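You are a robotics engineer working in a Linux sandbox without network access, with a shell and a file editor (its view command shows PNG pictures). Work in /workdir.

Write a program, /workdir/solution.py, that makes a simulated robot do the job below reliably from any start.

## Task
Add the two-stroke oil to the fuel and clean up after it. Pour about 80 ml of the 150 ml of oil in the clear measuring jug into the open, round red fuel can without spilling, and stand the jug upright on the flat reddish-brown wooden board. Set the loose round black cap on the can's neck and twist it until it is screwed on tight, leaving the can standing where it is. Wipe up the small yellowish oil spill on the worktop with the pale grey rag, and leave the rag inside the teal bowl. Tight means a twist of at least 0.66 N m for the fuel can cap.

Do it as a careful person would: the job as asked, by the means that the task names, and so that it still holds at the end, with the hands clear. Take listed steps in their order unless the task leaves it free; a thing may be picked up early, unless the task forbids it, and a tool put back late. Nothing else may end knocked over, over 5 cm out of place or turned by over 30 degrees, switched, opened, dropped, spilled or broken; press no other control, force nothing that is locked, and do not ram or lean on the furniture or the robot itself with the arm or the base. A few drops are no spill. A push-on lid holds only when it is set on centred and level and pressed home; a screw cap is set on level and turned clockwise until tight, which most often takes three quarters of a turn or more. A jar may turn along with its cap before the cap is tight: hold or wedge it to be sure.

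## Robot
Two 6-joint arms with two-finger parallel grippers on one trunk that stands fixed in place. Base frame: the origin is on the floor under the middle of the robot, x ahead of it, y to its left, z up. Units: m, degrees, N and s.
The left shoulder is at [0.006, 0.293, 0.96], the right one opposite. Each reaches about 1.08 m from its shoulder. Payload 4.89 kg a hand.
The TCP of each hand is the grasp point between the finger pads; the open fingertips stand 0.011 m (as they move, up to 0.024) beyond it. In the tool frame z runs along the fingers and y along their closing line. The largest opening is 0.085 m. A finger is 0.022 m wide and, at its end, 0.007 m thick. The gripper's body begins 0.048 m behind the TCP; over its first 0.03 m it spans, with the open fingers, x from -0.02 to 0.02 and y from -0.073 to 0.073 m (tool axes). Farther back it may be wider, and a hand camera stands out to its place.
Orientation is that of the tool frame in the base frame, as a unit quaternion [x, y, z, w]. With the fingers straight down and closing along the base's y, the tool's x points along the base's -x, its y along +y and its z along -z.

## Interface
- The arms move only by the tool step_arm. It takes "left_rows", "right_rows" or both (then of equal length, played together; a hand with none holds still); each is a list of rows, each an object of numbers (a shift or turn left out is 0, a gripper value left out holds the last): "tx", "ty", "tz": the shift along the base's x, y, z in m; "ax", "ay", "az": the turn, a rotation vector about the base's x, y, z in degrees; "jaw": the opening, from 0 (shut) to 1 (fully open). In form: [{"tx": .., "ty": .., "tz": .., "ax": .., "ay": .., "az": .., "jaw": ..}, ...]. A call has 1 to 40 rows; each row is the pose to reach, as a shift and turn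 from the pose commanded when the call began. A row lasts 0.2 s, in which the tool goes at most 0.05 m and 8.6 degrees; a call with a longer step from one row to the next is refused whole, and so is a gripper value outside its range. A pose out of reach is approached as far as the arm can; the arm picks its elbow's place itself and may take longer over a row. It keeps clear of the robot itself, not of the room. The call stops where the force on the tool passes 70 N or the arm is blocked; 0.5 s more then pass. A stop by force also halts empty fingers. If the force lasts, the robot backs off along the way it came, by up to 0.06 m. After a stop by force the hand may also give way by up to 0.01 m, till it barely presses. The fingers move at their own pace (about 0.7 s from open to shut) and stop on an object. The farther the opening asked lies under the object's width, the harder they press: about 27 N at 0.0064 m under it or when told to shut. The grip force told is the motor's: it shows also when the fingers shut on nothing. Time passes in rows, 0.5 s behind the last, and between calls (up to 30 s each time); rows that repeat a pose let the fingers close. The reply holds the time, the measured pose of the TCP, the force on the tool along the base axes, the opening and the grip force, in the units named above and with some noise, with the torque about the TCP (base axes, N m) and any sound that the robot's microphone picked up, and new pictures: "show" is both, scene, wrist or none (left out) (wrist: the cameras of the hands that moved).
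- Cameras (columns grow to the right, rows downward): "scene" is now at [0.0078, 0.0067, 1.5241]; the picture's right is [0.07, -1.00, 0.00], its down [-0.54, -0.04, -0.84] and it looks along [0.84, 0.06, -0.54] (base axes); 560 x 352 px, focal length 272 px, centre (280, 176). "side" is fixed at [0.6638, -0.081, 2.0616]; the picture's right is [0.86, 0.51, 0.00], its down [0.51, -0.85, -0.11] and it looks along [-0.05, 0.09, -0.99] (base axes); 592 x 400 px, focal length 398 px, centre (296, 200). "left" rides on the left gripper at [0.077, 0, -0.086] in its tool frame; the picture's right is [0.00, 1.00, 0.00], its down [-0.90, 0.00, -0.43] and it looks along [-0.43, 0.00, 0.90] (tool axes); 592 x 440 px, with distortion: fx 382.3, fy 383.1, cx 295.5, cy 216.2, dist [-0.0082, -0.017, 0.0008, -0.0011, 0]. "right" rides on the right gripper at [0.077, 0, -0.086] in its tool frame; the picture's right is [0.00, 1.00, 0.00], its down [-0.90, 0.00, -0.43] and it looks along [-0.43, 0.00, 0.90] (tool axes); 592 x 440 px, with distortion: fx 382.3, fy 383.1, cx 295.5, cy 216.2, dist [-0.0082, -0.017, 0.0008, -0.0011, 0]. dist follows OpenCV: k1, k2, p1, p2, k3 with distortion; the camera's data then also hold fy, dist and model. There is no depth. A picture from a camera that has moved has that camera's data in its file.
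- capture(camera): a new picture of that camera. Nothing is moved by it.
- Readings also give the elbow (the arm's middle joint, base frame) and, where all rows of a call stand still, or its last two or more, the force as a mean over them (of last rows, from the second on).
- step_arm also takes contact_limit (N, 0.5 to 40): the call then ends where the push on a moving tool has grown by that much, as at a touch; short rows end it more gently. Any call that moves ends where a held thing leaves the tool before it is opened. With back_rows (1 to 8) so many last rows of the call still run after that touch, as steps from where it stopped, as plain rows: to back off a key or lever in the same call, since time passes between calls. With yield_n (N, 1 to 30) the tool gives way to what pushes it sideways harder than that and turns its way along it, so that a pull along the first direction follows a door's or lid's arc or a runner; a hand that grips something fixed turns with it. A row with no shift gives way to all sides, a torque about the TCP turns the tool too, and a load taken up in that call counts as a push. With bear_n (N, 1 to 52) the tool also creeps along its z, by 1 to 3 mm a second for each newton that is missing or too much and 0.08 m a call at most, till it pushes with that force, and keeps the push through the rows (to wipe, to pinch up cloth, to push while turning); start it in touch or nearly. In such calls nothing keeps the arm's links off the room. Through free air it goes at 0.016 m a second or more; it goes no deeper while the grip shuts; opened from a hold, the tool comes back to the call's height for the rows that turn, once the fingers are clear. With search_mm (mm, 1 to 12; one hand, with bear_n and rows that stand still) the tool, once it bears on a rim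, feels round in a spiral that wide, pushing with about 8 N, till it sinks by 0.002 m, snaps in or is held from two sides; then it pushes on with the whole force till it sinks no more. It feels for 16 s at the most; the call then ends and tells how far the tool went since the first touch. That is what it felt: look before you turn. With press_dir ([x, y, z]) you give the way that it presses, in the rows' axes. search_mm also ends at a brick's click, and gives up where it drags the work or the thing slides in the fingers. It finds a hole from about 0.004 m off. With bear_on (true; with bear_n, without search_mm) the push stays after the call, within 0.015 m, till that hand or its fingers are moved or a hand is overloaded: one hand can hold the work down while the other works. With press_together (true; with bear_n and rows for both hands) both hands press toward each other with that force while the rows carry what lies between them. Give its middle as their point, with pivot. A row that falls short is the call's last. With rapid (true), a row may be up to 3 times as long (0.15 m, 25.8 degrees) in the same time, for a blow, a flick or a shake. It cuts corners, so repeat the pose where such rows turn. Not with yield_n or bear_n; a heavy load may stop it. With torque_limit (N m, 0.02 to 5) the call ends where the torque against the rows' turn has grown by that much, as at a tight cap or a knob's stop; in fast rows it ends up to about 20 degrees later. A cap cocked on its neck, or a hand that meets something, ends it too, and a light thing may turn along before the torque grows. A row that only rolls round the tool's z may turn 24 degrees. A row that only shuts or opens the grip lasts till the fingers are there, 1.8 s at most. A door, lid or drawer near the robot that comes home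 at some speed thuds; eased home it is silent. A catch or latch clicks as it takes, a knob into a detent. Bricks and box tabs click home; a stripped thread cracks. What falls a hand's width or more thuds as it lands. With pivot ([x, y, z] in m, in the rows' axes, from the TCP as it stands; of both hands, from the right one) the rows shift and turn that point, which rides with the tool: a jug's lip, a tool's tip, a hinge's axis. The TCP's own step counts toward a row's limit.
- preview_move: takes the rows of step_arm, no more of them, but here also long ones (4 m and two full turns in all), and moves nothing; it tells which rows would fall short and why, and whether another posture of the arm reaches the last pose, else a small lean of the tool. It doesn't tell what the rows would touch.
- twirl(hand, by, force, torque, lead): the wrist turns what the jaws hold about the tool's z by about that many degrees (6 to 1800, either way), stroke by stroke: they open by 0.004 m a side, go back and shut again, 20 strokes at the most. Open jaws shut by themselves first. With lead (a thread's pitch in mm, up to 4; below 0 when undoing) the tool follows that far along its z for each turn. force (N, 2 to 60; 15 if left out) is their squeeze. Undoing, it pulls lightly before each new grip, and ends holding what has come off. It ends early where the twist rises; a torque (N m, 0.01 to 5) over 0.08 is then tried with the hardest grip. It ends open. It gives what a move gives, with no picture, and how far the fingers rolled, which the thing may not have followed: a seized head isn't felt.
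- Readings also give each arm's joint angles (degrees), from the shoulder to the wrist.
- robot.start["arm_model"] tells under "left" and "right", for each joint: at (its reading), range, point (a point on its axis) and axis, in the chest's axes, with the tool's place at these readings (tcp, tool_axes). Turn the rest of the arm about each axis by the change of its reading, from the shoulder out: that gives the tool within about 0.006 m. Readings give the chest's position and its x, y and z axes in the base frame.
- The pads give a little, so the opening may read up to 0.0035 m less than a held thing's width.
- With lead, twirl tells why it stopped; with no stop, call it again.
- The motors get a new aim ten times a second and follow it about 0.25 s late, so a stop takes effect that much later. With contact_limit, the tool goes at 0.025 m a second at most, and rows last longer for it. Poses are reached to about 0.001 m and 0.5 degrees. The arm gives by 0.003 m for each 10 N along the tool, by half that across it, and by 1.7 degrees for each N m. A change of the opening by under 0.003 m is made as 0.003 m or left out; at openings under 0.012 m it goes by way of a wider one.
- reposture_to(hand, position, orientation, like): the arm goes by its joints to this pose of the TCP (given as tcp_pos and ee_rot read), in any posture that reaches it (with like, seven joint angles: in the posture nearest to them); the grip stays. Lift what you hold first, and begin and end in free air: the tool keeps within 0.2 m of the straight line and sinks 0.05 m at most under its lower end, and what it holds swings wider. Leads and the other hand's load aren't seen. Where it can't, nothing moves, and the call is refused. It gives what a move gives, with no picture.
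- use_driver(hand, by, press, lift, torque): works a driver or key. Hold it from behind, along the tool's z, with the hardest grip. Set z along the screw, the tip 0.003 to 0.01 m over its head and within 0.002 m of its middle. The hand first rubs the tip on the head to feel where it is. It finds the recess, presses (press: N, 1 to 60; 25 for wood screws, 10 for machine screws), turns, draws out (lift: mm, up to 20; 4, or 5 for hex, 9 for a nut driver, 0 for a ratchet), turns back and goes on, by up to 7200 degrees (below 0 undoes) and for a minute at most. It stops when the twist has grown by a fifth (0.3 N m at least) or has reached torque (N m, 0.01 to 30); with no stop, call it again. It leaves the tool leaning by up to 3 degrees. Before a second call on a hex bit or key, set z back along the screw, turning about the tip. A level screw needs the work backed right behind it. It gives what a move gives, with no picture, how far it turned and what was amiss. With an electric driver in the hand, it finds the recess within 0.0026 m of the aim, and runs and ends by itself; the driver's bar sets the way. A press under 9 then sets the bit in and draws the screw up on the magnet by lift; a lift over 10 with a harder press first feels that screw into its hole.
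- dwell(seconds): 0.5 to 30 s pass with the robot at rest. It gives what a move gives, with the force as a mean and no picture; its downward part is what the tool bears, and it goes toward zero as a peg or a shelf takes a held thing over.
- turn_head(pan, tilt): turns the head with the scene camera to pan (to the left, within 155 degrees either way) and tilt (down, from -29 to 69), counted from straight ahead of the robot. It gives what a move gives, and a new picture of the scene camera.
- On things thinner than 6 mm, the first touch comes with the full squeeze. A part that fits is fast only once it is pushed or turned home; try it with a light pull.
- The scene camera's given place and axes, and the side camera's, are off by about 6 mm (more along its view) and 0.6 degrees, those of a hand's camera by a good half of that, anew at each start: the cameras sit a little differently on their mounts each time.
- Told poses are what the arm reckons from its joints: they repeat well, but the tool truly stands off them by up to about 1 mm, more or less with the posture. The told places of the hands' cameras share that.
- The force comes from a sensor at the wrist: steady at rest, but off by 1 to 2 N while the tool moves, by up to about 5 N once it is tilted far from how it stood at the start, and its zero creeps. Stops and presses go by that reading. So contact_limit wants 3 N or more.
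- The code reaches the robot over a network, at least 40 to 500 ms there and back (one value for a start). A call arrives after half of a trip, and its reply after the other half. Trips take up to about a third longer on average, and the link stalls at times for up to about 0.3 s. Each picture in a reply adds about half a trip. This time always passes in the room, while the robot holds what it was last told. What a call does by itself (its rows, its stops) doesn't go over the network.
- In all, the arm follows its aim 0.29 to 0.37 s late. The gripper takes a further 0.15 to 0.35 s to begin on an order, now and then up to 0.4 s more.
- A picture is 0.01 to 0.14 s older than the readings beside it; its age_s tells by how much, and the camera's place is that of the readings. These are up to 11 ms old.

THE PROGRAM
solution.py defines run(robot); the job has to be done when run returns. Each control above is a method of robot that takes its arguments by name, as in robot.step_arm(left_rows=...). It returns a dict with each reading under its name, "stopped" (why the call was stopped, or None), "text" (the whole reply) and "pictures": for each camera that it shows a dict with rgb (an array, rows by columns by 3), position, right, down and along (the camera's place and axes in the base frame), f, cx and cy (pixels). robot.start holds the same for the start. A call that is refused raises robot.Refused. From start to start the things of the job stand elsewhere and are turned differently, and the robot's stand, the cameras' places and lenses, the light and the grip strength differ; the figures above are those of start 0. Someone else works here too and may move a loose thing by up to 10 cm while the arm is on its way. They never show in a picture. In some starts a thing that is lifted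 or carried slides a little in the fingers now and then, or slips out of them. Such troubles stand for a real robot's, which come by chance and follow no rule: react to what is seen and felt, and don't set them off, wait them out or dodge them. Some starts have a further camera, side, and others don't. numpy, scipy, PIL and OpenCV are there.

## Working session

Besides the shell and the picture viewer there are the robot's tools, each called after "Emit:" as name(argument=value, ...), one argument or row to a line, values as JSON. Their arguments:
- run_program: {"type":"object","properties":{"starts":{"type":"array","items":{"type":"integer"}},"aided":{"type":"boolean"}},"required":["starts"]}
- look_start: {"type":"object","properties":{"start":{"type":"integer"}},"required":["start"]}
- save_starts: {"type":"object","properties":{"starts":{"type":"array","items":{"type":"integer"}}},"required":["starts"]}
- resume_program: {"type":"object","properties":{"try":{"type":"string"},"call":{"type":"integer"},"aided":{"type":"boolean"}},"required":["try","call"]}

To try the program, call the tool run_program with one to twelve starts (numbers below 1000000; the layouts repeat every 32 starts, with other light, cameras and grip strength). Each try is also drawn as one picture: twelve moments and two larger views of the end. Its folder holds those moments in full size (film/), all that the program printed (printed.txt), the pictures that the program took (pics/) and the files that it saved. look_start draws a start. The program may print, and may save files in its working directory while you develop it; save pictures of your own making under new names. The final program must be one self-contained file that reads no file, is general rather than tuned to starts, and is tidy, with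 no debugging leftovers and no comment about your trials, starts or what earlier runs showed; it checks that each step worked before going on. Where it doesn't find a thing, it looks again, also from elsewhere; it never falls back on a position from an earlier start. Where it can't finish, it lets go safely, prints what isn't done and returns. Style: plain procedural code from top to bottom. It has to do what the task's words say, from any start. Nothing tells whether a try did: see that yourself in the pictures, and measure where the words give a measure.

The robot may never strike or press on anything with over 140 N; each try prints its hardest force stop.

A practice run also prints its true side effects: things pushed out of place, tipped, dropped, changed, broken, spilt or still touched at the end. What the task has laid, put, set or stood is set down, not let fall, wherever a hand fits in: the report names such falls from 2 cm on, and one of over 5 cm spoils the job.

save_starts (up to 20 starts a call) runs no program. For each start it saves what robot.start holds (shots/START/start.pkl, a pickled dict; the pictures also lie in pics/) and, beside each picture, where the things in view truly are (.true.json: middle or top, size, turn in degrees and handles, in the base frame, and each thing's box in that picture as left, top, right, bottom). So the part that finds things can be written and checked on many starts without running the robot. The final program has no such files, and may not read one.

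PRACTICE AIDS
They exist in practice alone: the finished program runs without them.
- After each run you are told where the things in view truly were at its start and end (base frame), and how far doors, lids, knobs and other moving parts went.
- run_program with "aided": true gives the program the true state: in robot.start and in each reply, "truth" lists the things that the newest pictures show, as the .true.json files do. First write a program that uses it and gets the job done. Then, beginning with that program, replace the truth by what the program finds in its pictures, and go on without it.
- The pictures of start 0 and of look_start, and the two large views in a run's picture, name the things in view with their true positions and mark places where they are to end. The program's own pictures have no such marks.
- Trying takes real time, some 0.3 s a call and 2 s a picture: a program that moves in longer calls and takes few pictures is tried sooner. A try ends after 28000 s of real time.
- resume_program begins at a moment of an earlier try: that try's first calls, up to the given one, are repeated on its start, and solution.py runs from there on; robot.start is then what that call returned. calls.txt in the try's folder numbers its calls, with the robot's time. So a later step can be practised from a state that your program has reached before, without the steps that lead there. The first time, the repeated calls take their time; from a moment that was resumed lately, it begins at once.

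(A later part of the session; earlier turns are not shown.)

View /workdir/dev/m.png

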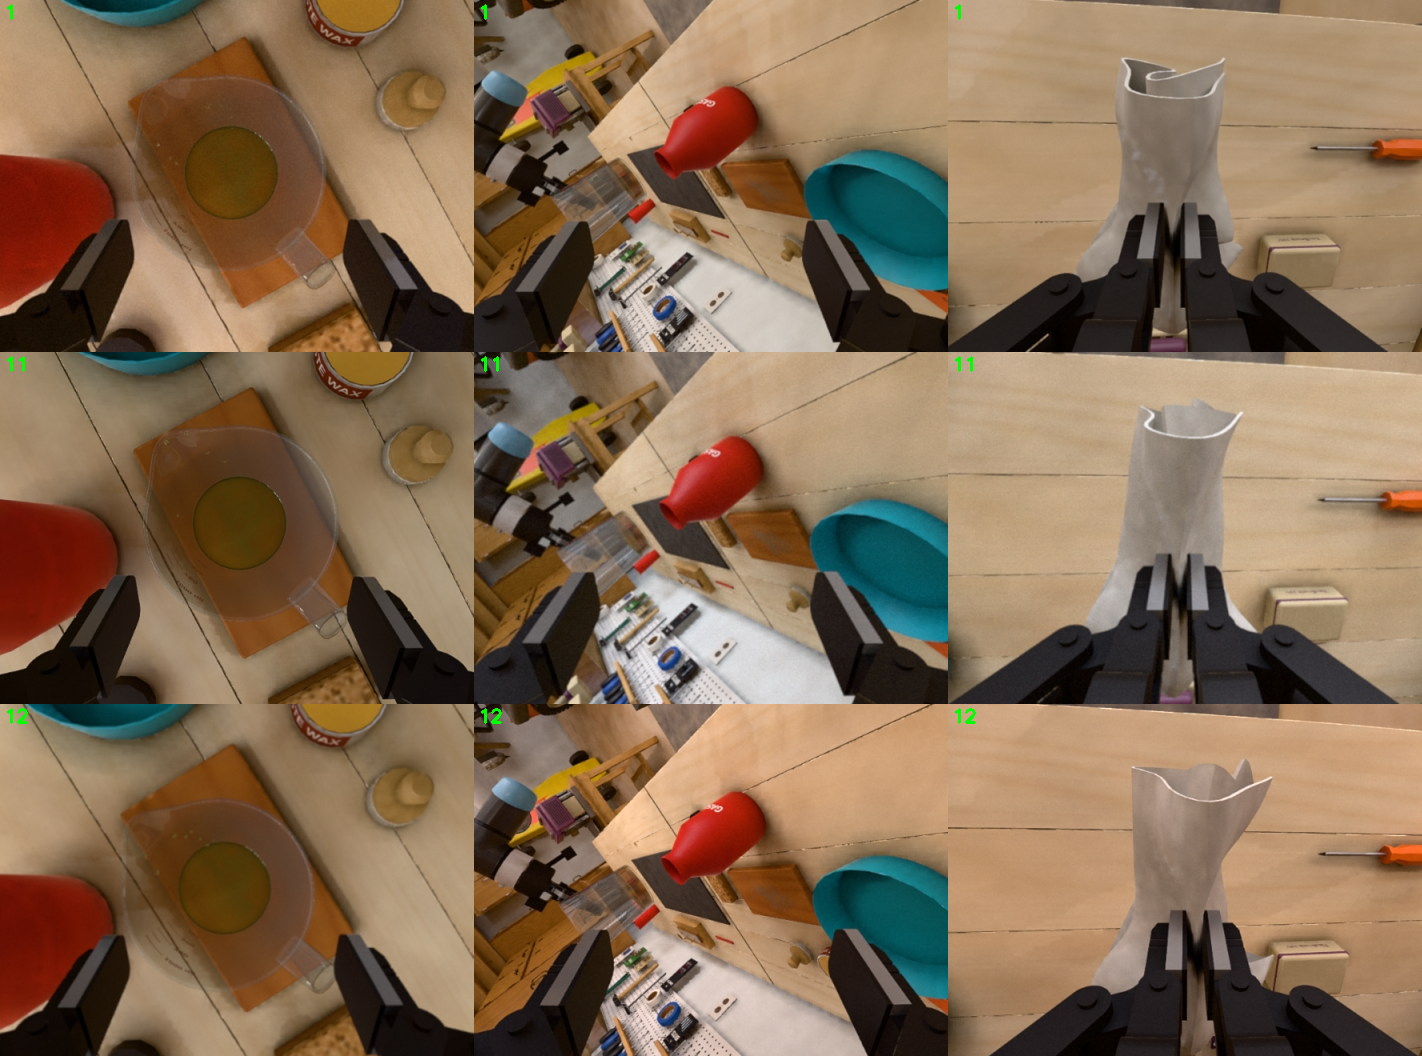

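```bash
cd /workdir/dev; cat build.sh; cat log_tail.py; cat lg.sh; sed -n 1,330p main.py
```

```text
#!/bin/bash
# usage: build.sh [tail files]
cd /workdir/dev; cat main.py "$@" > ../solution.py; python3 -m py_compile ../solution.py && echo built


# ======== dev logging tail ========
import pickle as _pk, functools as _ft, time as _time
np.set_printoptions(precision=4, suppress=True, linewidth=170)
_LOG = []
_VIEWS = []
def _say(*a):
    _LOG.append(' '.join(str(x) for x in a)); open('log.txt', 'w').write('\n'.join(_LOG) + '\n')
def _wrap(name, fmt):
    f = globals()[name]
    def g(*a, **k):
        try:
            r = f(*a, **k)
        except Exception as e:
            _say('%6.1f' % _J[0].reading['t'], name, 'RAISED', repr(e)[:200]); raise
        t = fmt(r, *a, **k)
        if t is not None: _say('%6.1f' % _J[0].reading['t'], name, t)
        return r
    globals()[name] = g
_J = [None]
_cmd = command
def command(job, name, **k):
    _J[0] = job; r = _cmd(job, name, **k)
    if r.get('stopped'): _say('%6.1f' % r['t'], '  stop', r['stopped'][:75], [(h, np.array(r[h + '_tcp_pos'])) for h in SIDE if h + '_rows' in k])
    ex = [l for l in r['text'].split('\n') if any(w in l.lower() for w in ('sound', 'heard', 'short', 'reach')) and l != r.get('stopped')]
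    if ex: _say('%6.1f' % r['t'], '  text', ex[0][:200])
    return r
def _truth(job, n):
    for t in job.reading.get('truth', []):
        if t['name'] == n and 'centre' in t: return (t['centre'], t.get('yaw'), t.get('tilt'))
    return ''
_N = dict(**{'covered can': 'fuel can'}, jug='measuring jug', can='fuel can', cap='fuel can cap', rag='shop rag', board='cedar plaque', bowl='water pan', spill='')
def _keep(r, job, camera):
    _VIEWS.append(dict(r, rgb=r['rgb'].astype(np.uint8), t=job.reading['t'], bench=job.bench))
    _pk.dump(_VIEWS[-1], open('v%03d.pkl' % (len(_VIEWS) - 1), 'wb'))
_wrap('capture', _keep)
_wrap('fit', lambda r, views, kind, g, s, reaches, *a: '%s v%d %s met %s %s' % (kind, len(_VIEWS) - 1, r[0], r[2].min(0).round(2), _truth(_J[0], _N[kind])) if len(reaches) > 1 else None)
_wrap('calibrate', lambda r, job, hand, *a: '%s %s bench %.4f' % (hand, job.mount[hand], job.bench))
_wrap('sight', lambda r, job, hand, kind, place: '%s %s v%d %s -> %s' % (hand, kind, len(_VIEWS) - 1, place, r and (r['middle'], round(r['doubt'], 2))))
_wrap('gauge', lambda r, job: '%.1f ml, pitch %.1f' % (r, np.degrees(np.arcsin(-job.hold[1][2, 2]))))
_wrap('grip', lambda r, job, hand, jaw: '%s %.4f F %.1f' % (hand, r, job.reading[hand + '_grasp_force']) if jaw == 0 else None)
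_wrap('twist', lambda r, job, *a, **k: '%.2f (left %.2f) z %.4f yaw %.1f w %.4f' % (job.reading['right_ft_torque'][2], job.reading['left_ft_torque'][2], pose(job, 'right')[0][2], spin_between(TOOL_DOWN, pose(job, 'right')[1])[2], job.reading['right_grip_width']))
_wrap('can_in_place', lambda r, *a: '%s v%d' % (r, len(_VIEWS) - 1))
_wrap('oil_left', lambda r, *a: '%s v%d' % (None if r is None else len(r), len(_VIEWS) - 1))
_wrap('tip_jug', lambda r, job, d: '%.2f' % d)
_wrap('take_rag', lambda r, job: '%.4f' % job.reading['left_grip_width'])
for _n in ('take_jug', 'set_jug_down', 'hold_can', 'seat_cap', 'pour_oil', 'stand_jug', 'put_cap_on', 'tighten_cap', 'wipe_spill', 'stow_rag', 'let_go'):
    _wrap(_n, lambda r, *a, **k: 'ok')
#!/bin/bash
# usage: lg.sh RUN  -> compact digest
for d in /workdir/runs/$1*; do echo "== $(basename $d)"; grep -h "RAISED\|text\|gauge\|tip_jug\|grip \|take_rag\|oil_left\|can_in_place\|calibrate" $d/log.txt | sed 's/calibrate \(left\|right\).*bench/bench/; s/^ *\([0-9]*\)\.[0-9] /\1 /' | cut -c1-130 | tr '\n' ';'; echo; grep -h twist $d/log.txt | awk '{printf "%s@%s ", $3, $9}'; echo; done
"""Pours the oil into the fuel can, stands the jug on the board, caps the can and wipes up the spill.

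The head camera finds the things roughly. The hand cameras measure them from above, after each has
calibrated its own mount. Lengths are in metres, volumes in millilitres.
"""
from types import SimpleNamespace

import cv2
import numpy as np
from scipy.ndimage import gaussian_filter1d, map_coordinates
from scipy.optimize import brentq, least_squares
from scipy.spatial.transform import Rotation

X, Y, Z = np.eye(3)
SIDE = {'left': 1, 'right': -1}
SHOULDER_Y = 0.293
ARM_ROOT = np.array([0.06, 0.42, 0.96])  # of the left arm, on its first axis
ARM_REACH, ARM_OFFSET, WRIST_OFFSET, WRIST_TO_TCP = 0.8, 0.133, 0.1, 0.242
BENCH_HEIGHT = 0.94                     # a first guess; the hand cameras measure it
CLEAR = 0.34                            # the hands travel this far above the worktop
TOOL_DOWN = np.diag([-1.0, 1.0, -1.0])
CAMERA_PLACE = np.array([0.077, 0.0, -0.086])
CAMERA_TILT = 25.5

POUR_ML, POUR_SHORT_ML, POUR_OVER_ML = 80.0, 7.0, 15.0
CAP_TIGHT, CAP_AIM = 0.72, 0.88         # N m: the least twist accepted, and the twist aimed at
TRIES = 5

# Shapes of the things. The jug's own axes: x toward the spout, z up, origin under its floor.
JUG_RIM, JUG_HEIGHT, JUG_SPOUT = 0.06, 0.145, 0.0117
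JUG_BORE, JUG_FLARE, JUG_FLOOR = 0.0471, 0.077, 0.0052
JUG_ML_PER_M, JUG_DRY_LEVEL = 7900.0, 0.0069
JUG_LIP = np.array([JUG_RIM + JUG_SPOUT, 0.0, JUG_HEIGHT])
JUG_HANDLE = np.array([-0.0962, 0.0, 0.095])
HANDLE_JAW = 0.27
CAN_BODY, CAN_SHOULDER, CAN_THROAT, CAN_NECK, CAN_HEIGHT = 0.0596, 0.13, 0.0272, 0.18, 0.2
CAP_FLAT, CAP_HEIGHT, CAP_SEAT = 0.033, 0.02, 0.203
BOARD_HEIGHT, BOWL_RIM = 0.019, 0.125

# For each thing: the height at which it shows, its sides, by how much they may differ, the finest
# detail that counts, and a rule on its redness r, blueness b and brightness g against the worktop.
LOOKS = {
    'jug': (0.02, (0.1, 0.1), 1.0, 0.02,
            lambda r, b, g: (g < -0.15) & (g > -1.2) & (b < -0.06) & (r > -0.08) & (r < 0.13 - 0.05 * b)),
    'can': (0.11, (0.12, 0.15), 1.0, 0.008, lambda r, b, g: (r > 0.35) & (np.abs(b) < 0.1 + 0.3 * r)),
    'cap': (0.01, (0.066, 0.072), 0.5, 0.014,
            lambda r, b, g: (g < -0.95) & (np.abs(r) < 0.6) & (np.abs(b) < 0.65)),
    'board': (BOARD_HEIGHT, (0.15, 0.26), 0.35, 0.02, lambda r, b, g: (r > 0.2) & (r < 0.62) & (b < -0.3)),
    'bowl': (0.045, (0.25, 0.25), 0.35, 0.02, lambda r, b, g: r < -0.6),
    'rag': (0.01, (0.13, 0.15), 1.3, 0.014,
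            lambda r, b, g: (r < -0.035) & (r > -0.4) & (b > 0.08) & (g > -0.9)),
    'spill': (0.0, (0.055, 0.07), 1.2, 0.006,
              lambda r, b, g: (b < -0.15) & (r < 0.06) & (r > -0.2) & (g > -0.35)),
}
CELL = 0.002
ANGLES = np.radians(np.arange(-180, 180, 3.0))


class Setback(Exception):
    """A step did not work out."""


# ---------------------------------------------------------------- geometry

def unit(vector):
    return vector / np.linalg.norm(vector, axis=-1, keepdims=True)


def turn(axis, degrees):
    return Rotation.from_rotvec(unit(axis) * degrees, degrees=True).as_matrix()


def spin_between(first, second):
    return Rotation.from_matrix(second @ first.T).as_rotvec(degrees=True)


def axes_from(z_axis, y_hint):
    z_axis = unit(z_axis)
    x_axis = unit(np.cross(y_hint, z_axis))
    return np.column_stack([x_axis, np.cross(z_axis, x_axis), z_axis])


def ways(angles):
    return np.stack([np.cos(angles), np.sin(angles), 0 * angles], -1)


def apart(first, second):
    """Distance seen from above."""
    return np.linalg.norm(first[..., :2] - second[..., :2], axis=-1)


def at_height(place, height):
    return np.array([place[0], place[1], height])


def from_shoulder(hand, place):
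    return at_height(place, 0.0) - SIDE[hand] * SHOULDER_Y * Y


def within_reach(hand, place, axes):
    """The place, drawn in toward the arm's root if the hand cannot get there with these axes."""
    for _ in range(4):
        wrist = place - WRIST_TO_TCP * axes[:, 2] - ARM_ROOT * [1, SIDE[hand], 1]
        outward = unit(at_height(wrist, 0.0))
        forward, upward = WRIST_OFFSET * unit(np.array([axes[:, 2] @ outward, axes[2, 2]]))
        radius = np.sqrt(max(0.0, (wrist @ outward) ** 2 - ARM_OFFSET ** 2))
        place = place - max(0.0, np.hypot(radius + upward, wrist[2] - forward) - ARM_REACH) * outward
    return place


# ---------------------------------------------------------------- moving

def command(job, name, **arguments):
    reply = getattr(job.robot, name)(**arguments)
    if 'left_tcp_pos' in reply:
        job.reading = reply
    return reply


def pose(job, hand):
    return np.array(job.reading[hand + '_tcp_pos']), Rotation.from_quat(job.reading[hand + '_ee_rot']).as_matrix()


def play(job, hand, rows, **options):
    """Plays the rows; tells whether a limit that was asked for ended them."""
    stopped = command(job, 'step_arm', **{hand + '_rows': rows}, **options)['stopped']
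    if stopped and 'left the tool' in stopped:
        raise Setback(f'the {job.load.pop(hand, "load")} slipped out of the fingers')
    if stopped and not {'contact_limit', 'torque_limit'} & set(options):
        raise Setback(f'the {hand} hand was stopped on its way')
    return bool(stopped)


def move(job, hand, *stations, step=0.035, swing=7.0, jaw=None, rest=0, **options):
    """Goes through the poses in even steps; tells whether a limit that was asked for ended the move."""
    while stations:
        origin, origin_axes = place, axes = pose(job, hand)
        path = []
        for goal, goal_axes in stations:
            spin = spin_between(axes, goal_axes)
            count = int(max(np.linalg.norm(goal - place) / step, np.linalg.norm(spin) / swing) * 0.999) + 1
            path += [(place + share * (goal - place), Rotation.from_rotvec(share * spin, degrees=True).as_matrix() @ axes)
                     for share in np.arange(1, count + 1) / count]
            place, axes = goal, goal_axes
        path += path[-1:] * rest
        rows = [dict(zip(('tx', 'ty', 'tz', 'ax', 'ay', 'az'), np.r_[p - origin, spin_between(origin_axes, a)].tolist()))
                for p, a in path[:40]]
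        if play(job, hand, rows if jaw is None else [dict(row, jaw=jaw) for row in rows], **options):
            return True
        if 'bear_n' not in options and np.linalg.norm(pose(job, hand)[0] - path[:40][-1][0]) > 0.015:
            raise Setback(f'the {hand} hand cannot reach there')
        stations, rest = path[40:], 0
    return False


def shift(job, hand, by, **options):
    place, axes = pose(job, hand)
    return move(job, hand, (place + by, axes), **options)


def travel(job, hand, goal, goal_axes, **options):
    """Goes to a pose. A longer way leads over the things, a wide turn by way of the hand's middle position."""
    place, axes = pose(job, hand)
    floor = job.bench + CLEAR if apart(place, goal) > 0.1 else 0.0
    above, over = (p + max(0.0, floor - p[2]) * Z for p in (place, goal))
    halfway = [((above + over) / 2, TOOL_DOWN)] if np.linalg.norm(spin_between(axes, goal_axes)) > 120 else []
    way = [(within_reach(hand, p, a), a) for p, a in [(above, axes), *halfway, (over, goal_axes)]]
    move(job, hand, *way, (goal, goal_axes), **options)


def feel(job, hand, goal, goal_axes, force):
    """Moves slowly until the hand touches something; tells whether it did."""
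    return move(job, hand, (goal, goal_axes), step=0.004, contact_limit=force)


def grip(job, hand, jaw):
    play(job, hand, [{'jaw': jaw}])
    return job.reading[hand + '_grip_width']


def park(job, hand):
    travel(job, hand, np.array([0.4, SIDE[hand] * 0.45, job.bench + 0.4]), TOOL_DOWN)


# ---------------------------------------------------------------- pictures

def remounted(view, mount):
    """The view with its camera shifted and turned a little on its mount."""
    return dict(view, eye=view['eye'] + view['axes'] @ mount[:3],
                axes=view['axes'] @ Rotation.from_rotvec(mount[3:]).as_matrix())


def capture(job, camera):
    picture = command(job, 'capture', camera=camera)['pictures'][camera]
    view = {'camera': camera, 'rgb': picture['rgb'].astype(np.float32), 'eye': np.array(picture['position']),
            'axes': np.column_stack([picture['right'], picture['down'], picture['along']]),
            'focal': np.array([picture['f'], picture.get('fy', picture['f'])]),
            'centre': np.array([picture['cx'], picture['cy']]), 'lens': picture.get('dist', np.zeros(5))}
    return remounted(view, job.mount.get(camera, np.zeros(6)))


def aim(job, hand, eye, target, heading=0.0):
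    """Brings the hand's camera to the eye point, looking at the target."""
    axes = axes_from(target - eye, turn(Z, heading) @ Y) @ turn(Y, CAMERA_TILT)
    travel(job, hand, within_reach(hand, eye - axes @ CAMERA_PLACE, axes), axes, rest=1)


def look_toward(job, hand, place):
    """A picture of the place from high up, a little on the shoulder's side of it."""
    outward = from_shoulder(hand, place)
    back = max(0.11, np.linalg.norm(outward) - 0.63)
    eye = at_height(place, job.bench + 0.41) - back * unit(outward)
    aim(job, hand, eye, place + 0.04 * X)
    return capture(job, hand)


def look_down(job, hand, kind, place, swing=0.0, aside=0.0):
    """A picture from straight above the thing that stands at the place."""
    beyond = max(0.0, np.linalg.norm(from_shoulder(hand, place)) - 0.62)
    heading = SIDE[hand] * min(45 + 500 * beyond + swing, 135)
    eye = place + 0.33 * Z if kind == 'jug' else at_height(place, job.bench + 0.38)
    aim(job, hand, eye, place + aside * turn(Z, heading) @ Y, heading)
    return capture(job, hand)


def project(view, points):
    local = (points - view['eye']) @ view['axes']
    depth = np.maximum(local[..., 2], 1e-3)
    x, y = local[..., 0] / depth, local[..., 1] / depth
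    k1, k2, p1, p2, k3 = view['lens']
    r2 = np.minimum(x * x + y * y, 2.0)
    gain = 1 + r2 * (k1 + r2 * (k2 + r2 * k3))
    u = x * gain + 2 * p1 * x * y + p2 * (r2 + 2 * x * x)
    v = y * gain + 2 * p2 * x * y + p1 * (r2 + 2 * y * y)
    return np.stack([u, v], -1) * view['focal'] + view['centre']


def sample(image, pixels, order=1):
    return map_coordinates(image, [pixels[..., 1], pixels[..., 0]], order=order, mode='nearest')


def channel(rgb, name):
    red, green, blue = np.moveaxis(rgb, -1, 0)
    return {'light': np.log(green + 6), 'redness': np.log((red + 6) / (green + 6)),
            'blueness': np.log((blue + 6) / (green + 6)), 'warmth': np.log(np.maximum(red - blue, 0) + 10),
            'red': red / 100, 'blue': blue / 100, 'not red': (green - red) / 100}[name]


# ---------------------------------------------------------------- finding things by their colour

def plan(view, height):
    """The picture laid on a level grid: its points, their colour against the worktop, and which are seen."""
    xs, ys = np.meshgrid(np.arange(0.3, 1.1, CELL), np.arange(-0.8, 0.8, CELL), indexing='ij')
    points = np.dstack([xs, ys, np.full(xs.shape, height)])
    u, v = np.moveaxis(project(view, points).astype(np.float32), -1, 0)
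    rows, columns = view['rgb'].shape[:2]
    seen = (u > 0) & (u < columns - 1) & (v > 0) & (v < rows - 1)
    if view['camera'] != 'scene':
        seen &= (v < 255) | (np.abs(u - view['centre'][0]) < 105)
    rgb = cv2.remap(cv2.GaussianBlur(view['rgb'], (0, 0), 1.0), u, v, cv2.INTER_LINEAR)
    colour = np.dstack([channel(rgb, name) for name in ('redness', 'blueness', 'light')])
    wood = np.median(colour[seen], 0)
    for _ in range(3):
        alike = seen & (np.abs(colour - wood) < [0.08, 0.1, 0.6]).all(-1)
        wood = np.median(colour[alike], 0) if alike.any() else wood
    return points, colour - wood, seen


def patches(job, view, kind, near):
    """The patches in the picture that have the thing's colour, the likeliest first."""
    height, usual, leeway, finest, rule = LOOKS[kind]
    points, colour, seen = plan(view, job.bench + height)
    mask = (rule(*np.moveaxis(colour, -1, 0)) & seen).astype(np.uint8)
    mask = cv2.morphologyEx(mask, cv2.MORPH_CLOSE, np.ones((3, 3)))
    brush = cv2.getStructuringElement(cv2.MORPH_ELLIPSE, (int(finest / CELL) | 1,) * 2)
    mask = cv2.morphologyEx(mask, cv2.MORPH_OPEN, brush)
    bare = (np.abs(colour) < [0.1, 0.15, 0.7]).all(-1) & seen
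    found = []
    for contour in cv2.findContours(mask, cv2.RETR_EXTERNAL, cv2.CHAIN_APPROX_NONE)[0]:
        inside = cv2.drawContours(np.zeros_like(mask), [contour], -1, 1, cv2.FILLED)
        around = cv2.dilate(inside, np.ones((15, 15))) > cv2.dilate(inside, np.ones((7, 7)))
        (column, row), sides, _ = cv2.minAreaRect(contour)
        middle = points[0, 0] + np.array([row * CELL, column * CELL, -height])
        misfit = np.abs(np.log((np.sort(sides) + 1) * CELL / usual)).sum()
        found.append({'middle': middle, 'cells': points[inside > 0], 'fits': misfit < leeway,
                      'doubt': misfit + 1.5 * apart(middle, near) - bare[around].mean()})
    return sorted(found, key=lambda patch: patch['doubt'])


def survey(job, pan):
    command(job, 'turn_head', pan=pan, tilt=40)
    return capture(job, 'scene')


def guesses(job, hand, kind):
    """Places to look for the thing: where it was last seen, where the head sees its like, across the worktop."""
    ahead = np.array([0.62, 0.0, job.bench])
    if kind in job.place:
        yield job.place[kind]
    else:
        yield from (patch['middle'] for patch in patches(job, job.overview, kind, ahead)[:2])
    for pan in (0, 30, -30):
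        park(job, hand)
        yield from (patch['middle'] for patch in patches(job, survey(job, pan), kind, job.place.get(kind, ahead))[:2])
    for across in (0.0, 0.3, -0.25):
        yield ahead + SIDE[hand] * across * Y


def sight(job, hand, kind, place):
    """Looks for the thing near the place with the hand's camera; gives its patch or None."""
    for _ in range(3):
        found = patches(job, look_toward(job, hand, place), kind, place)
        if not found:
            break
        if apart(found[0]['middle'], place) < 0.05:
            return found[0] if found[0]['fits'] else None
        place = found[0]['middle']
    return None


def find(job, hand, kind):
    for place in guesses(job, hand, kind):
        patch = sight(job, hand, kind, place)
        if patch:
            job.place[kind] = patch['middle']
            return patch
    raise Setback(f'the {kind} is not to be seen')


# ---------------------------------------------------------------- measuring things by their outlines
```

```bash
cd /workdir/dev; sed -n 331,900p main.py
```

```text
# A thing is an array: x, y, z of its foot, its turn; for the jug also its lean about x and y, and the oil level.

def jug_axes(jug):
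    return Rotation.from_rotvec([jug[4], jug[5], 0]).as_matrix() @ turn(Z, np.degrees(jug[3]))


def jug_rim(angles):
    return JUG_RIM + JUG_SPOUT * np.exp(-(angles / 0.312) ** 2)


def outlines(kind, thing):
    """The thing's outlines as seen from above, each with the channel that rises outward across it."""
    ring = ways(ANGLES)
    if kind in ('can', 'covered can'):
        body = (thing[:3] + CAN_BODY * ring + CAN_SHOULDER * Z, 'not red')
        return [body, (thing[:3] + CAN_THROAT * ring + CAN_NECK * Z, 'redness')] if kind == 'can' else [body]
    if kind == 'cap':
        radii = CAP_FLAT / np.cos((ANGLES + np.pi / 12) % (np.pi / 6) - np.pi / 12)
        return [(thing[:3] + radii[:, None] * ways(ANGLES + thing[3]) + CAP_HEIGHT * Z, 'red')]
    axes = jug_axes(thing)
    rise = ring @ axes[2]
    heights = ((thing[6] * axes[2, 2] - JUG_BORE * rise) / (axes[2, 2] + JUG_FLARE * rise))[:, None]
    rim = jug_rim(ANGLES)[:, None] * ring + JUG_HEIGHT * Z
    oil = (JUG_BORE + JUG_FLARE * heights) * ring + heights * Z
    return [(thing[:3] + rim @ axes.T, 'warmth'), (thing[:3] + oil @ axes.T, 'blue')]


def trace(view, points, name, reach):
    """The steepest rise within reach (pixels) of each point, and the outline's normal there (zero if none)."""
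    pixels = project(view, points)
    along = unit(np.roll(pixels, -1, 0) - np.roll(pixels, 1, 0))
    normals = np.column_stack([-along[:, 1], along[:, 0]])
    offsets = np.arange(-reach - 3, reach + 3.01, 0.1)
    profiles = sample(channel(view['rgb'], name), pixels[:, None] + offsets[:, None] * normals[:, None], 3)
    profiles = gaussian_filter1d(profiles, 0.6, axis=0, mode='wrap')
    slopes = gaussian_filter1d(profiles, 6, axis=1, order=1)[:, 30:-30]
    best = slopes.argmax(1)
    sound = (best > 0) & (best < slopes.shape[1] - 1) & (slopes.max(1) > 0.0012)
    return pixels + offsets[30 + best, None] * normals, normals * sound[:, None]


def fit(views, kind, guess, spread, reaches, mount_spread=np.full(6, 1e-7)):
    """Fits the thing and the camera's mount to the views; also gives the share of each outline that was met."""
    start, spread = np.r_[guess, np.zeros(6)], np.r_[spread, mount_spread]
    steps = np.zeros(len(start))

    def curves(steps):
        values = start + steps * spread
        shapes = outlines(kind, values[:-6])
        return [(remounted(view, values[-6:]), points, name) for view in views for points, name in shapes]

    def misses(steps):
        return np.array([((project(view, points) - found) * normals).sum(1)
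                         for (view, points, _), (found, normals) in zip(curves(steps), edges)])

    def costs(steps):
        scaled = misses(steps).ravel() / (0.15 * reach + 0.15)
        return np.r_[0.3 * np.sign(scaled) * np.sqrt(np.log1p(scaled ** 2)), steps]

    for reach in reaches:
        edges = [trace(*curve, reach) for curve in curves(steps)]
        steps = least_squares(costs, steps, x_scale='jac', max_nfev=25).x
    met = (np.abs(misses(steps)) < 1.2) & np.array([normals.any(1) for _, normals in edges])
    values = start + steps * spread
    return values[:-6], values[-6:], met.mean(1).reshape(len(views), -1)


def contrast(view, name, middles, arc):
    """How clearly the channel rises outward across the arc, laid round each of the middles."""
    image = cv2.GaussianBlur(channel(view['rgb'], name), (0, 0), 1.0)
    outside, inside = (sample(image, project(view, middles + arc + by * unit(arc))) for by in (0.0015, -0.0015))
    if name == 'warmth':                # the clear rim is a faint step, and shows only in front of the wood
        on_wood = np.minimum(outside, inside) > np.median(image) - 0.5
        return (np.clip(outside - inside, -0.05, 0.15) * on_wood).mean(-1)
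    return np.clip(outside - inside, -0.5, 0.5).mean(-1)


def find_ring(view, name, middle, radius):
    """The middle of the clearest level ring of this radius near the given middle."""
    for across, step in ((18, 0.0015), (3, 0.0005)):
        shifts = np.arange(-across, across + 1) * step
        grid = middle + np.stack(np.meshgrid(shifts, shifts, np.arange(-4, 5) * 2.5 * step), -1).reshape(-1, 3)
        middle = grid[contrast(view, name, grid[:, None], radius * ways(ANGLES[::2])).argmax()]
    return middle


def guess_jug(view, place, heading):
    """Searches near the place for the rim and the oil and, unless its heading is known, for the spout."""
    level = 0.02
    top = find_ring(view, 'warmth', place + JUG_HEIGHT * Z, JUG_RIM)
    oil = find_ring(view, 'blue', top + (level - JUG_HEIGHT) * Z, JUG_BORE + JUG_FLARE * level)
    up = unit(at_height(top - oil, JUG_HEIGHT - level))
    if heading is None:
        arc = np.linspace(-0.36, 0.36, 25)
        arcs = ways(ANGLES[:, None] + arc)
        spout, plain = (contrast(view, 'warmth', top, arcs * radii) for radii in (jug_rim(arc)[:, None], JUG_RIM))
        heading = ANGLES[(spout - plain).argmax()]
    return np.r_[top - JUG_HEIGHT * up, heading, -up[1], up[0], level]


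def fit_near(view, kind, place, heading=None):
    """The thing near the place in a picture from above, or None."""
    if kind == 'jug':
        guess = guess_jug(view, place, heading)
        thing, _, met = fit([view], kind, guess, [0.01, 0.01, 0.01, 0.1, 0.1, 0.1, 0.01], (8, 4, 2, 2))
        return thing if (met > [0.55, 0.8]).all() else None
    if kind == 'can':
        for shape, least in (('can', [0.35, 0.7]), ('covered can', 0.6)):
            thing, _, met = fit([view], shape, place, [0.02, 0.02, 0.003], (20, 8, 3, 2))
            if (met > least).all():
                return thing
        return None
    fits = [fit([view], kind, np.r_[place, phase], [0.02, 0.02, 0.003, 0.2], (25, 8, 3, 2)) for phase in (0, 0.26)]
    thing, _, met = max(fits, key=lambda result: result[2].min())
    return thing if met.min() > 0.5 else None


def calibrate(job, hand, kind, thing):
    """Finds the camera's mount and the worktop's height from views of one thing with the hand turned."""
    views = [look_down(job, hand, kind, thing[:3], swing, aside)
             for swing, aside in ((-60, 0), (0, 0.095), (0, -0.095), (60, 0), (0, 0))]
    spread = np.array([0.01, 0.01, 0.02, 0.1, 1e-7, 1e-7, 0.01])[:len(thing)]
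    thing = np.where(spread > 1e-6, thing, 0.0)
    thing, mount, met = fit(views, kind, thing, spread, (20, 8, 3, 1.5, 1.5), [0.003, 0.003, 0.005] + [0.006] * 3)
    if met.min() < 0.4:
        raise Setback(f'the views of the {kind} do not agree')
    job.mount[hand], job.bench = mount, thing[2]
    return thing


def centre_on(job, hand, kind, place):
    """Brings the camera straight above the thing near the place and measures it; None if it is not there."""
    for _ in range(3):
        thing = fit_near(look_down(job, hand, kind, place), kind, place)
        if thing is None or apart(thing, place) < 0.008:
            return thing
        place = at_height(thing, place[2])
    return None


def measure(job, hand, kind):
    thing = centre_on(job, hand, kind, job.place[kind]) if kind in job.place else None
    places = guesses(job, hand, kind)
    while thing is None:
        place = next(places, None)
        if place is None:
            raise Setback(f'the {kind} is not to be seen')
        patch = sight(job, hand, kind, place)
        thing = centre_on(job, hand, kind, patch['middle']) if patch else None
    job.place[kind] = thing[:3]
    if hand not in job.mount:
        thing = calibrate(job, hand, kind, thing)
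        job.place[kind] = thing[:3]
    return thing


# ---------------------------------------------------------------- the jug

def oil_ml(level):
    """The oil in the upright jug when its edge shows at this level."""
    return JUG_ML_PER_M * (level - JUG_DRY_LEVEL)


def tilt_keeping(ml):
    """The tilt at which so much oil stays behind the rim."""
    heights = np.linspace(JUG_FLOOR, JUG_HEIGHT, 300)
    radii = JUG_BORE + JUG_FLARE * heights

    def kept(degrees):
        edge = np.clip((radii[-1] - (JUG_HEIGHT - heights) / np.tan(np.radians(degrees))) / radii, -1, 1)
        return 1e6 * np.mean(radii ** 2 * (np.arccos(edge) - edge * np.sqrt(1 - edge ** 2))) * (JUG_HEIGHT - JUG_FLOOR)

    return brentq(lambda degrees: kept(degrees) - np.clip(ml, 1.0, 1000.0), 5.0, 90.0)


def note_hold(job, foot, axes):
    """Notes where the jug sits in the right hand."""
    place, tool = pose(job, 'right')
    job.hold = (tool.T @ (foot - place), tool.T @ axes)


def tool_for(job, foot, axes):
    """The right hand's pose that puts the jug it holds at this pose."""
    tool = axes @ job.hold[1].T
    return foot - tool @ job.hold[0], tool


def jug_across(job, degrees=0.0):
    """The upright jug's axes when the hand that holds it points ahead, or so far to the left of that."""
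    return turn(Z, degrees + 90 * np.sign(job.hold[1][1, 0]))


def take_jug(job):
    """Takes the handle's bar from the side, one finger between it and the jug, while the left camera watches."""
    jug = measure(job, 'left', 'jug')
    job.jug_axes = axes = turn(Z, np.degrees(jug[3]))
    side = np.sign(from_shoulder('right', jug) @ -axes[:, 1])
    tool = axes @ turn(-Y, 3) @ axes_from(-side * Y - np.tan(np.radians(25)) * Z, side * X)
    handle = jug[:3] + axes @ JUG_HANDLE - 0.009 * tool[:, 2]
    travel(job, 'right', handle - 0.16 * tool[:, 2] + 0.06 * Z, tool, jaw=HANDLE_JAW)
    for gap in (0.055, 0.0):
        if move(job, 'right', (handle - gap * tool[:, 2], tool), step=0.005, contact_limit=6):
            raise Setback('the hand met something on its way to the handle')
        again = fit_near(capture(job, 'left'), 'jug', jug[:3], jug[3])
        if again is None or apart(again[:3] + jug_axes(again) @ JUG_HANDLE, jug[:3] + axes @ JUG_HANDLE) > 0.004:
            raise Setback('the jug has been moved')
    width = grip(job, 'right', 0.0)
    note_hold(job, jug[:3], axes)
    job.load['right'] = 'jug'
    if not 0.006 < width < 0.015:
        raise Setback('the fingers have not got the handle')
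    shift(job, 'right', 0.03 * Z, step=0.008)


def gauge(job):
    """Holds the jug upright under the left camera, notes how it sits in the hand, and gives the oil in it."""
    foot = job.place['jug'] + 0.03 * Z
    for _ in range(4):
        travel(job, 'right', *tool_for(job, foot, job.jug_axes), step=0.025)
        jug = fit_near(look_down(job, 'left', 'jug', foot), 'jug', foot, np.arctan2(*job.jug_axes[1::-1, 0]))
        if jug is None:
            break
        note_hold(job, jug[:3], jug_axes(jug))
        if abs(np.degrees(np.arcsin(-job.hold[1][2, 2])) - 25) > 12:
            raise Setback('the jug has slid in the fingers')
        if np.linalg.norm(jug[:3] - foot) < 0.002 and np.degrees(np.hypot(jug[4], jug[5])) < 0.8:
            return oil_ml(jug[6])
    raise Setback('the oil in the jug cannot be gauged')


def can_in_place(view, can):
    """Whether the picture is red all along the inside of the can's expected outline."""
    red = cv2.morphologyEx((channel(view['rgb'], 'redness') > 0.65).astype(np.uint8), cv2.MORPH_CLOSE, np.ones((9, 9)))
    rings = [can + height * Z + (CAN_BODY - 0.007) * ways(ANGLES) for height in (0.012, 0.06, CAN_SHOULDER - 0.01)]
    return sample(red, project(view, np.array(rings)), 0).mean() > 0.93


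def tip_jug(job, degrees):
    """Tips the jug over the can's mouth, turning it about its lip, and rights it when the oil has run."""
    can, upright = job.place['can'], jug_across(job)

    def tipped(angle):
        axes, away = upright @ turn(Y, angle), max(0.0, 1 - angle / 54)
        lip = at_height(can, job.bench + CAN_HEIGHT + 0.02 + 0.17 * away) - (0.004 + 0.025 * away) * upright[:, 0]
        return tool_for(job, lip - axes @ JUG_LIP, axes)

    eye = np.array([0.47, max(can[1], job.place['jug'][1]) + 0.32, job.bench + 0.36])
    aim(job, 'left', eye, can + 0.14 * Z + 0.06 * X)
    travel(job, 'right', *tipped(0), step=0.025)
    if not can_in_place(capture(job, 'left'), can):
        raise Setback('the can has been moved')
    first_drops = min(tilt_keeping(job.oil) - 4, degrees - 2)
    try:
        move(job, 'right', *[tipped(angle) for angle in np.linspace(2, first_drops, 30)], rest=2)
        move(job, 'right', *[tipped(angle) for angle in np.r_[np.arange(first_drops, degrees, 0.4), degrees]])
        command(job, 'dwell', seconds=4)
    finally:
        if 'right' in job.load:
            reached = np.degrees(np.arccos((pose(job, 'right')[1] @ job.hold[1])[2, 2]))
            move(job, 'right', *[tipped(angle) for angle in np.linspace(reached, 0, 36)[1:]])


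def set_jug_down(job, foot, axes):
    """Stands the jug down, and draws the fingers out level from under the top of its handle."""
    goal, tool = tool_for(job, foot, axes)
    travel(job, 'right', goal + 0.03 * Z, tool, step=0.025)
    move(job, 'right', (goal - 0.025 * Z, tool), step=0.002, contact_limit=7)
    job.place['jug'] = foot
    grip(job, 'right', HANDLE_JAW)
    del job.load['right']
    shift(job, 'right', -0.012 * Z, step=0.004, contact_limit=5)
    shift(job, 'right', -0.06 * unit(at_height(tool[:, 2], 0.0)), step=0.008)
    shift(job, 'right', 0.15 * Z - 0.04 * tool[:, 2])
    grip(job, 'right', 1.0)


def pour_oil(job):
    measure(job, 'right', 'can')
    park(job, 'right')
    take_jug(job)
    for _ in range(4):
        job.oil = gauge(job)
        job.full = job.full or job.oil
        poured = job.full - job.oil
        if poured > POUR_ML - POUR_SHORT_ML:
            print(f'Poured {poured:.0f} ml of {job.full:.0f} ml.')
            if poured > POUR_ML + POUR_OVER_ML:
                print('That is more than was asked for.')
            return
        lead = 0.0 if job.tipped is None else tilt_keeping(job.oil) - job.tipped
        degrees = tilt_keeping(job.full - POUR_ML) - lead
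        tip_jug(job, degrees)
        job.tipped = degrees
    raise Setback('too little oil has run')


def stand_jug(job):
    if 'right' not in job.load:
        take_jug(job)
        gauge(job)
    foot = find(job, 'left', 'board')['middle'] + BOARD_HEIGHT * Z
    park(job, 'left')

    def room(axes):
        place, tool = tool_for(job, foot, axes)
        return min(0.18, apart(place - np.linspace(0, 0.35, 15)[:, None] * tool[:, 2], job.place['can']).min())

    set_jug_down(job, foot, max((jug_across(job, degrees) for degrees in (15, 0, 30, -15, 45, -30, 60)), key=room))
    jug = centre_on(job, 'right', 'jug', foot)
    if jug is None or apart(jug, foot) > 0.025 or np.degrees(np.hypot(jug[4], jug[5])) > 4:
        raise Setback('the jug does not stand on the board')


# ---------------------------------------------------------------- the cap

def hold_can(job):
    """Takes the can just under its neck with the left hand, so that it cannot turn, while the right camera watches."""
    can = measure(job, 'right', 'can')[:3]
    forward = unit(from_shoulder('left', can))
    tool = axes_from(forward - np.tan(np.radians(5)) * Z, np.cross(Z, forward))
    neck = at_height(can, job.bench + CAN_NECK - 0.004) - 0.002 * forward
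    move(job, 'left', (neck - 0.16 * forward + 0.1 * Z, tool), (neck - 0.09 * tool[:, 2], tool), jaw=1.0)
    again = fit_near(capture(job, 'right'), 'can', can)
    if again is None or apart(again, can) > 0.003:
        raise Setback('the can has been moved')
    if feel(job, 'left', neck, tool, 6):
        raise Setback('the hand met something on its way to the neck')
    job.load['left'] = 'can'
    if not 0.062 < grip(job, 'left', 0.0) < 0.082:
        raise Setback('the fingers have not got the can')
    held = fit_near(capture(job, 'right'), 'can', can)
    job.place['can'] = can if held is None else held


def release_can(job):
    grip(job, 'left', 1.0)
    del job.load['left']
    shift(job, 'left', -0.1 * pose(job, 'left')[1][:, 2], step=0.015)


def grip_cap(job, top, flats, heading):
    """Grips the cap from above by two flats, with the hand turned about as far as the heading."""
    tool = turn(Z, heading + (np.degrees(flats) - heading + 15) % 30 - 15) @ TOOL_DOWN
    move(job, 'right', (at_height(top, job.bench + 0.29), TOOL_DOWN), (at_height(top, job.bench + 0.27), tool),
         (top + 0.025 * Z, tool), jaw=1.0)
    if feel(job, 'right', top, tool, 6) or not 0.058 < grip(job, 'right', 0.0) < 0.072:
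        grip(job, 'right', 1.0)
        raise Setback('the fingers have not got the cap')
    return tool


def seat_cap(job, cap, seat):
    """Carries the cap to the neck and lets it settle level there."""
    top = at_height(cap, (seat[2] if apart(cap, seat) < 0.03 else job.bench) + CAP_HEIGHT)
    toward = seat - top
    tool = grip_cap(job, top, cap[3], np.clip(np.degrees(np.arctan2(toward[1], toward[0])), -110, 110))
    job.load['right'] = 'cap'
    over = seat + (CAP_HEIGHT + 0.03) * Z
    move(job, 'right', (at_height(top, over[2]), tool), (over, tool), step=0.03, rest=1)
    if not move(job, 'right', (seat + (CAP_HEIGHT - 0.01) * Z, tool), step=0.002, contact_limit=5):
        raise Setback('the cap has not met the neck')
    grip(job, 'right', 1.0)
    del job.load['right']
    job.place['cap'] = seat
    shift(job, 'right', 0.05 * Z, step=0.015)


def put_cap_on(job):
    hold_can(job)
    seat = at_height(job.place['can'], job.bench + CAP_SEAT)
    for _ in range(4):
        cap = measure(job, 'right', 'cap')
        if apart(cap, seat) < 0.003:
            return
        seat_cap(job, cap, seat)
    raise Setback('the cap does not sit in the middle of the neck')


def twist(job, degrees, rate, **options):
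    """Turns the cap clockwise under a light push, by so many degrees a row; tells whether a limit ended it."""
    return play(job, 'right', [{'az': -rate * (row + 1)} for row in range(round(degrees / rate))], bear_n=8, **options)


def screw_stroke(job):
    """Runs the gripped cap down until it resists, then tightens it by small steps; gives the highest twist."""
    idle = job.reading['right_ft_torque'][2]
    for _ in range(5):
        if not twist(job, 40, 2.0, torque_limit=0.25):
            continue
        most = 0.0
        for nudge in range(14):
            twist(job, 1.5, 0.5)
            most = max(most, job.reading['right_ft_torque'][2] - idle)
            if most > CAP_AIM or (nudge > 5 and most < 0.2):
                break
        if most > 0.2:
            return most
    return 0.0


def tighten_cap(job):
    if 'left' not in job.load:
        hold_can(job)
    seat = at_height(job.place['can'], job.bench + CAP_SEAT)
    torque = 0.0
    for _ in range(5):
        cap = centre_on(job, 'right', 'cap', seat)
        if cap is None or apart(cap, seat) > 0.006:
            raise Setback('the cap does not sit right on the can')
        if torque > CAP_TIGHT:
            print(f'Tightened the cap to {torque:.2f} N m.')
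            park(job, 'right')
            release_can(job)
            return
        grip_cap(job, at_height(cap, seat[2] + CAP_HEIGHT), cap[3], 110)
        torque = screw_stroke(job)
        grip(job, 'right', 1.0)
        shift(job, 'right', 0.05 * Z, step=0.015)
    raise Setback('the cap does not get tight')


# ---------------------------------------------------------------- the rag

def take_rag(job):
    """Presses the open fingers on the rag and pinches up a fold of it."""
    cells = find(job, 'left', 'rag')['cells']
    middle = at_height(cells[apart(cells, cells.mean(0)).argmin()], job.bench)
    travel(job, 'left', middle + 0.07 * Z, TOOL_DOWN, jaw=0.8)
    feel(job, 'left', middle, TOOL_DOWN, 4)
    play(job, 'left', [{'jaw': 0.8}] * 4, bear_n=12)
    play(job, 'left', [{'jaw': 0.0}] * 8, bear_n=12)
    job.load['left'] = 'rag'
    move(job, 'left', (middle + 0.22 * Z, TOOL_DOWN), step=0.02)
    if job.reading['left_grip_width'] < 0.001:
        del job.load['left']
        raise Setback('the fingers have not got the rag')


def scrub(job, cells):
    """Presses the rag on the worktop and works it to and fro over the cells."""
    low, high = cells.min(0) - 0.008, cells.max(0) + 0.008
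    lanes = np.linspace(low[1], high[1], int((high[1] - low[1]) / 0.02) + 2)
    corners = [(x, y) for index, y in enumerate(lanes) for x in (low[0], high[0])[::(-1) ** index]]
    middle = at_height((low + high) / 2, job.bench)
    travel(job, 'left', middle + 0.055 * Z, TOOL_DOWN, step=0.025)
    if not feel(job, 'left', middle - 0.005 * Z, TOOL_DOWN, 4):
        raise Setback('the rag has not met the worktop')
    height = pose(job, 'left')[0][2]
    move(job, 'left', *[(at_height(corner, height), TOOL_DOWN) for corner in corners + [middle]], step=0.015, bear_n=8)
    move(job, 'left', (middle + 0.22 * Z, TOOL_DOWN), step=0.02)


def oil_left(job, cells):
    """The cells of oil that remain there, seen past the rag that hangs from the hand."""
    middle = at_height(cells.mean(0), job.bench)
    for side in (1, -1):
        view = look_toward(job, 'left', middle + side * 0.19 * Y)
        points, colour, seen = plan(view, job.bench)
        site = apart(points, middle) < apart(cells, middle).max() + 0.01
        hidden = ~seen | LOOKS['rag'][-1](*np.moveaxis(colour, -1, 0))
        if hidden[site].mean() < 0.05:
            near = [patch['cells'] for patch in patches(job, view, 'spill', middle) if apart(patch['middle'], middle) < 0.09]
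            return np.concatenate(near) if near else None
    return cells


def wipe_spill(job):
    if job.spill is None:
        job.spill = find(job, 'left', 'spill')['cells']
    take_rag(job)
    for _ in range(3):
        scrub(job, job.spill)
        remains = oil_left(job, job.spill)
        if remains is None:
            return
        job.spill = remains
    raise Setback('some oil remains on the worktop')


def lay_down(job, hand, place):
    """Lowers the rag or the cap until it lies at the place, and lets go. The hand leans out to reach far with the rag."""
    rag = job.load[hand] == 'rag'
    tool = turn(-Y, 15 if rag else 0) @ TOOL_DOWN
    travel(job, hand, within_reach(hand, place + 0.22 * Z, tool), tool, step=0.025)
    move(job, hand, (place + 0.075 * Z, tool), step=0.015)
    feel(job, hand, place + 0.015 * Z, tool, 3)
    grip(job, hand, 0.7 if rag else 1.0)
    del job.load[hand]
    move(job, hand, (within_reach(hand, place + 0.2 * Z, tool), tool), step=0.02)


def stow_rag(job):
    bowl = find(job, 'right', 'bowl')['middle']
    park(job, 'right')
    if 'left' not in job.load:
        take_rag(job)
    lay_down(job, 'left', bowl)
    job.place['rag'] = bowl
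    grip(job, 'left', 1.0)
    bowl = find(job, 'left', 'bowl')['middle']
    if apart(find(job, 'left', 'rag')['cells'], bowl).max() > BOWL_RIM - 0.005:
        raise Setback('the rag does not lie inside the bowl')


# ---------------------------------------------------------------- the job

def let_go(job):
    """Puts down what the hands hold, where it came from, and takes them clear."""
    for hand in ('left', 'right'):
        load = job.load.get(hand)
        if load == 'can':
            release_can(job)
        elif load == 'jug':
            set_jug_down(job, job.place['jug'], job.jug_axes)
        elif load:
            lay_down(job, hand, job.place[load])
        else:
            if job.reading[hand + '_grip_width'] < 0.02:
                grip(job, hand, HANDLE_JAW)
            place, tool = pose(job, hand)
            move(job, hand, (within_reach(hand, place - 0.07 * tool[:, 2], tool), tool), step=0.015)
        park(job, hand)
        grip(job, hand, 1.0)


def attempt(job, step):
    """Runs a step, anew after each setback; tells whether it got done."""
    for _ in range(TRIES):
        try:
            step(job)
            return True
        except (Setback, job.robot.Refused) as trouble:
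            print(f'Setback: {trouble}.')
        for _ in range(2):
            try:
                let_go(job)
                break
            except (Setback, job.robot.Refused) as trouble:
                print(f'Setback while letting go: {trouble}.')
    return False


def look_round(job):
    park(job, 'left')
    park(job, 'right')
    job.overview = survey(job, 0)


def withdraw(job):
    park(job, 'left')
    park(job, 'right')


def run(robot):
    job = SimpleNamespace(robot=robot, reading=robot.start, bench=BENCH_HEIGHT, mount={}, place={}, load={},
                          full=None, tipped=None, spill=None)
    steps = [(look_round, 'looking round'),
             (pour_oil, 'pouring the oil into the can'),
             (stand_jug, 'standing the jug on the board'),
             (put_cap_on, 'setting the cap on the neck'),
             (tighten_cap, 'screwing the cap tight'),
             (wipe_spill, 'wiping up the spill'),
             (stow_rag, 'leaving the rag in the bowl'),
             (withdraw, 'taking the hands clear')]
    for index, (step, _) in enumerate(steps):
        if not attempt(job, step):
            print('Not done: ' + '; '.join(name for _, name in steps[index:]) + '.')
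            return
    print('All done.')
```

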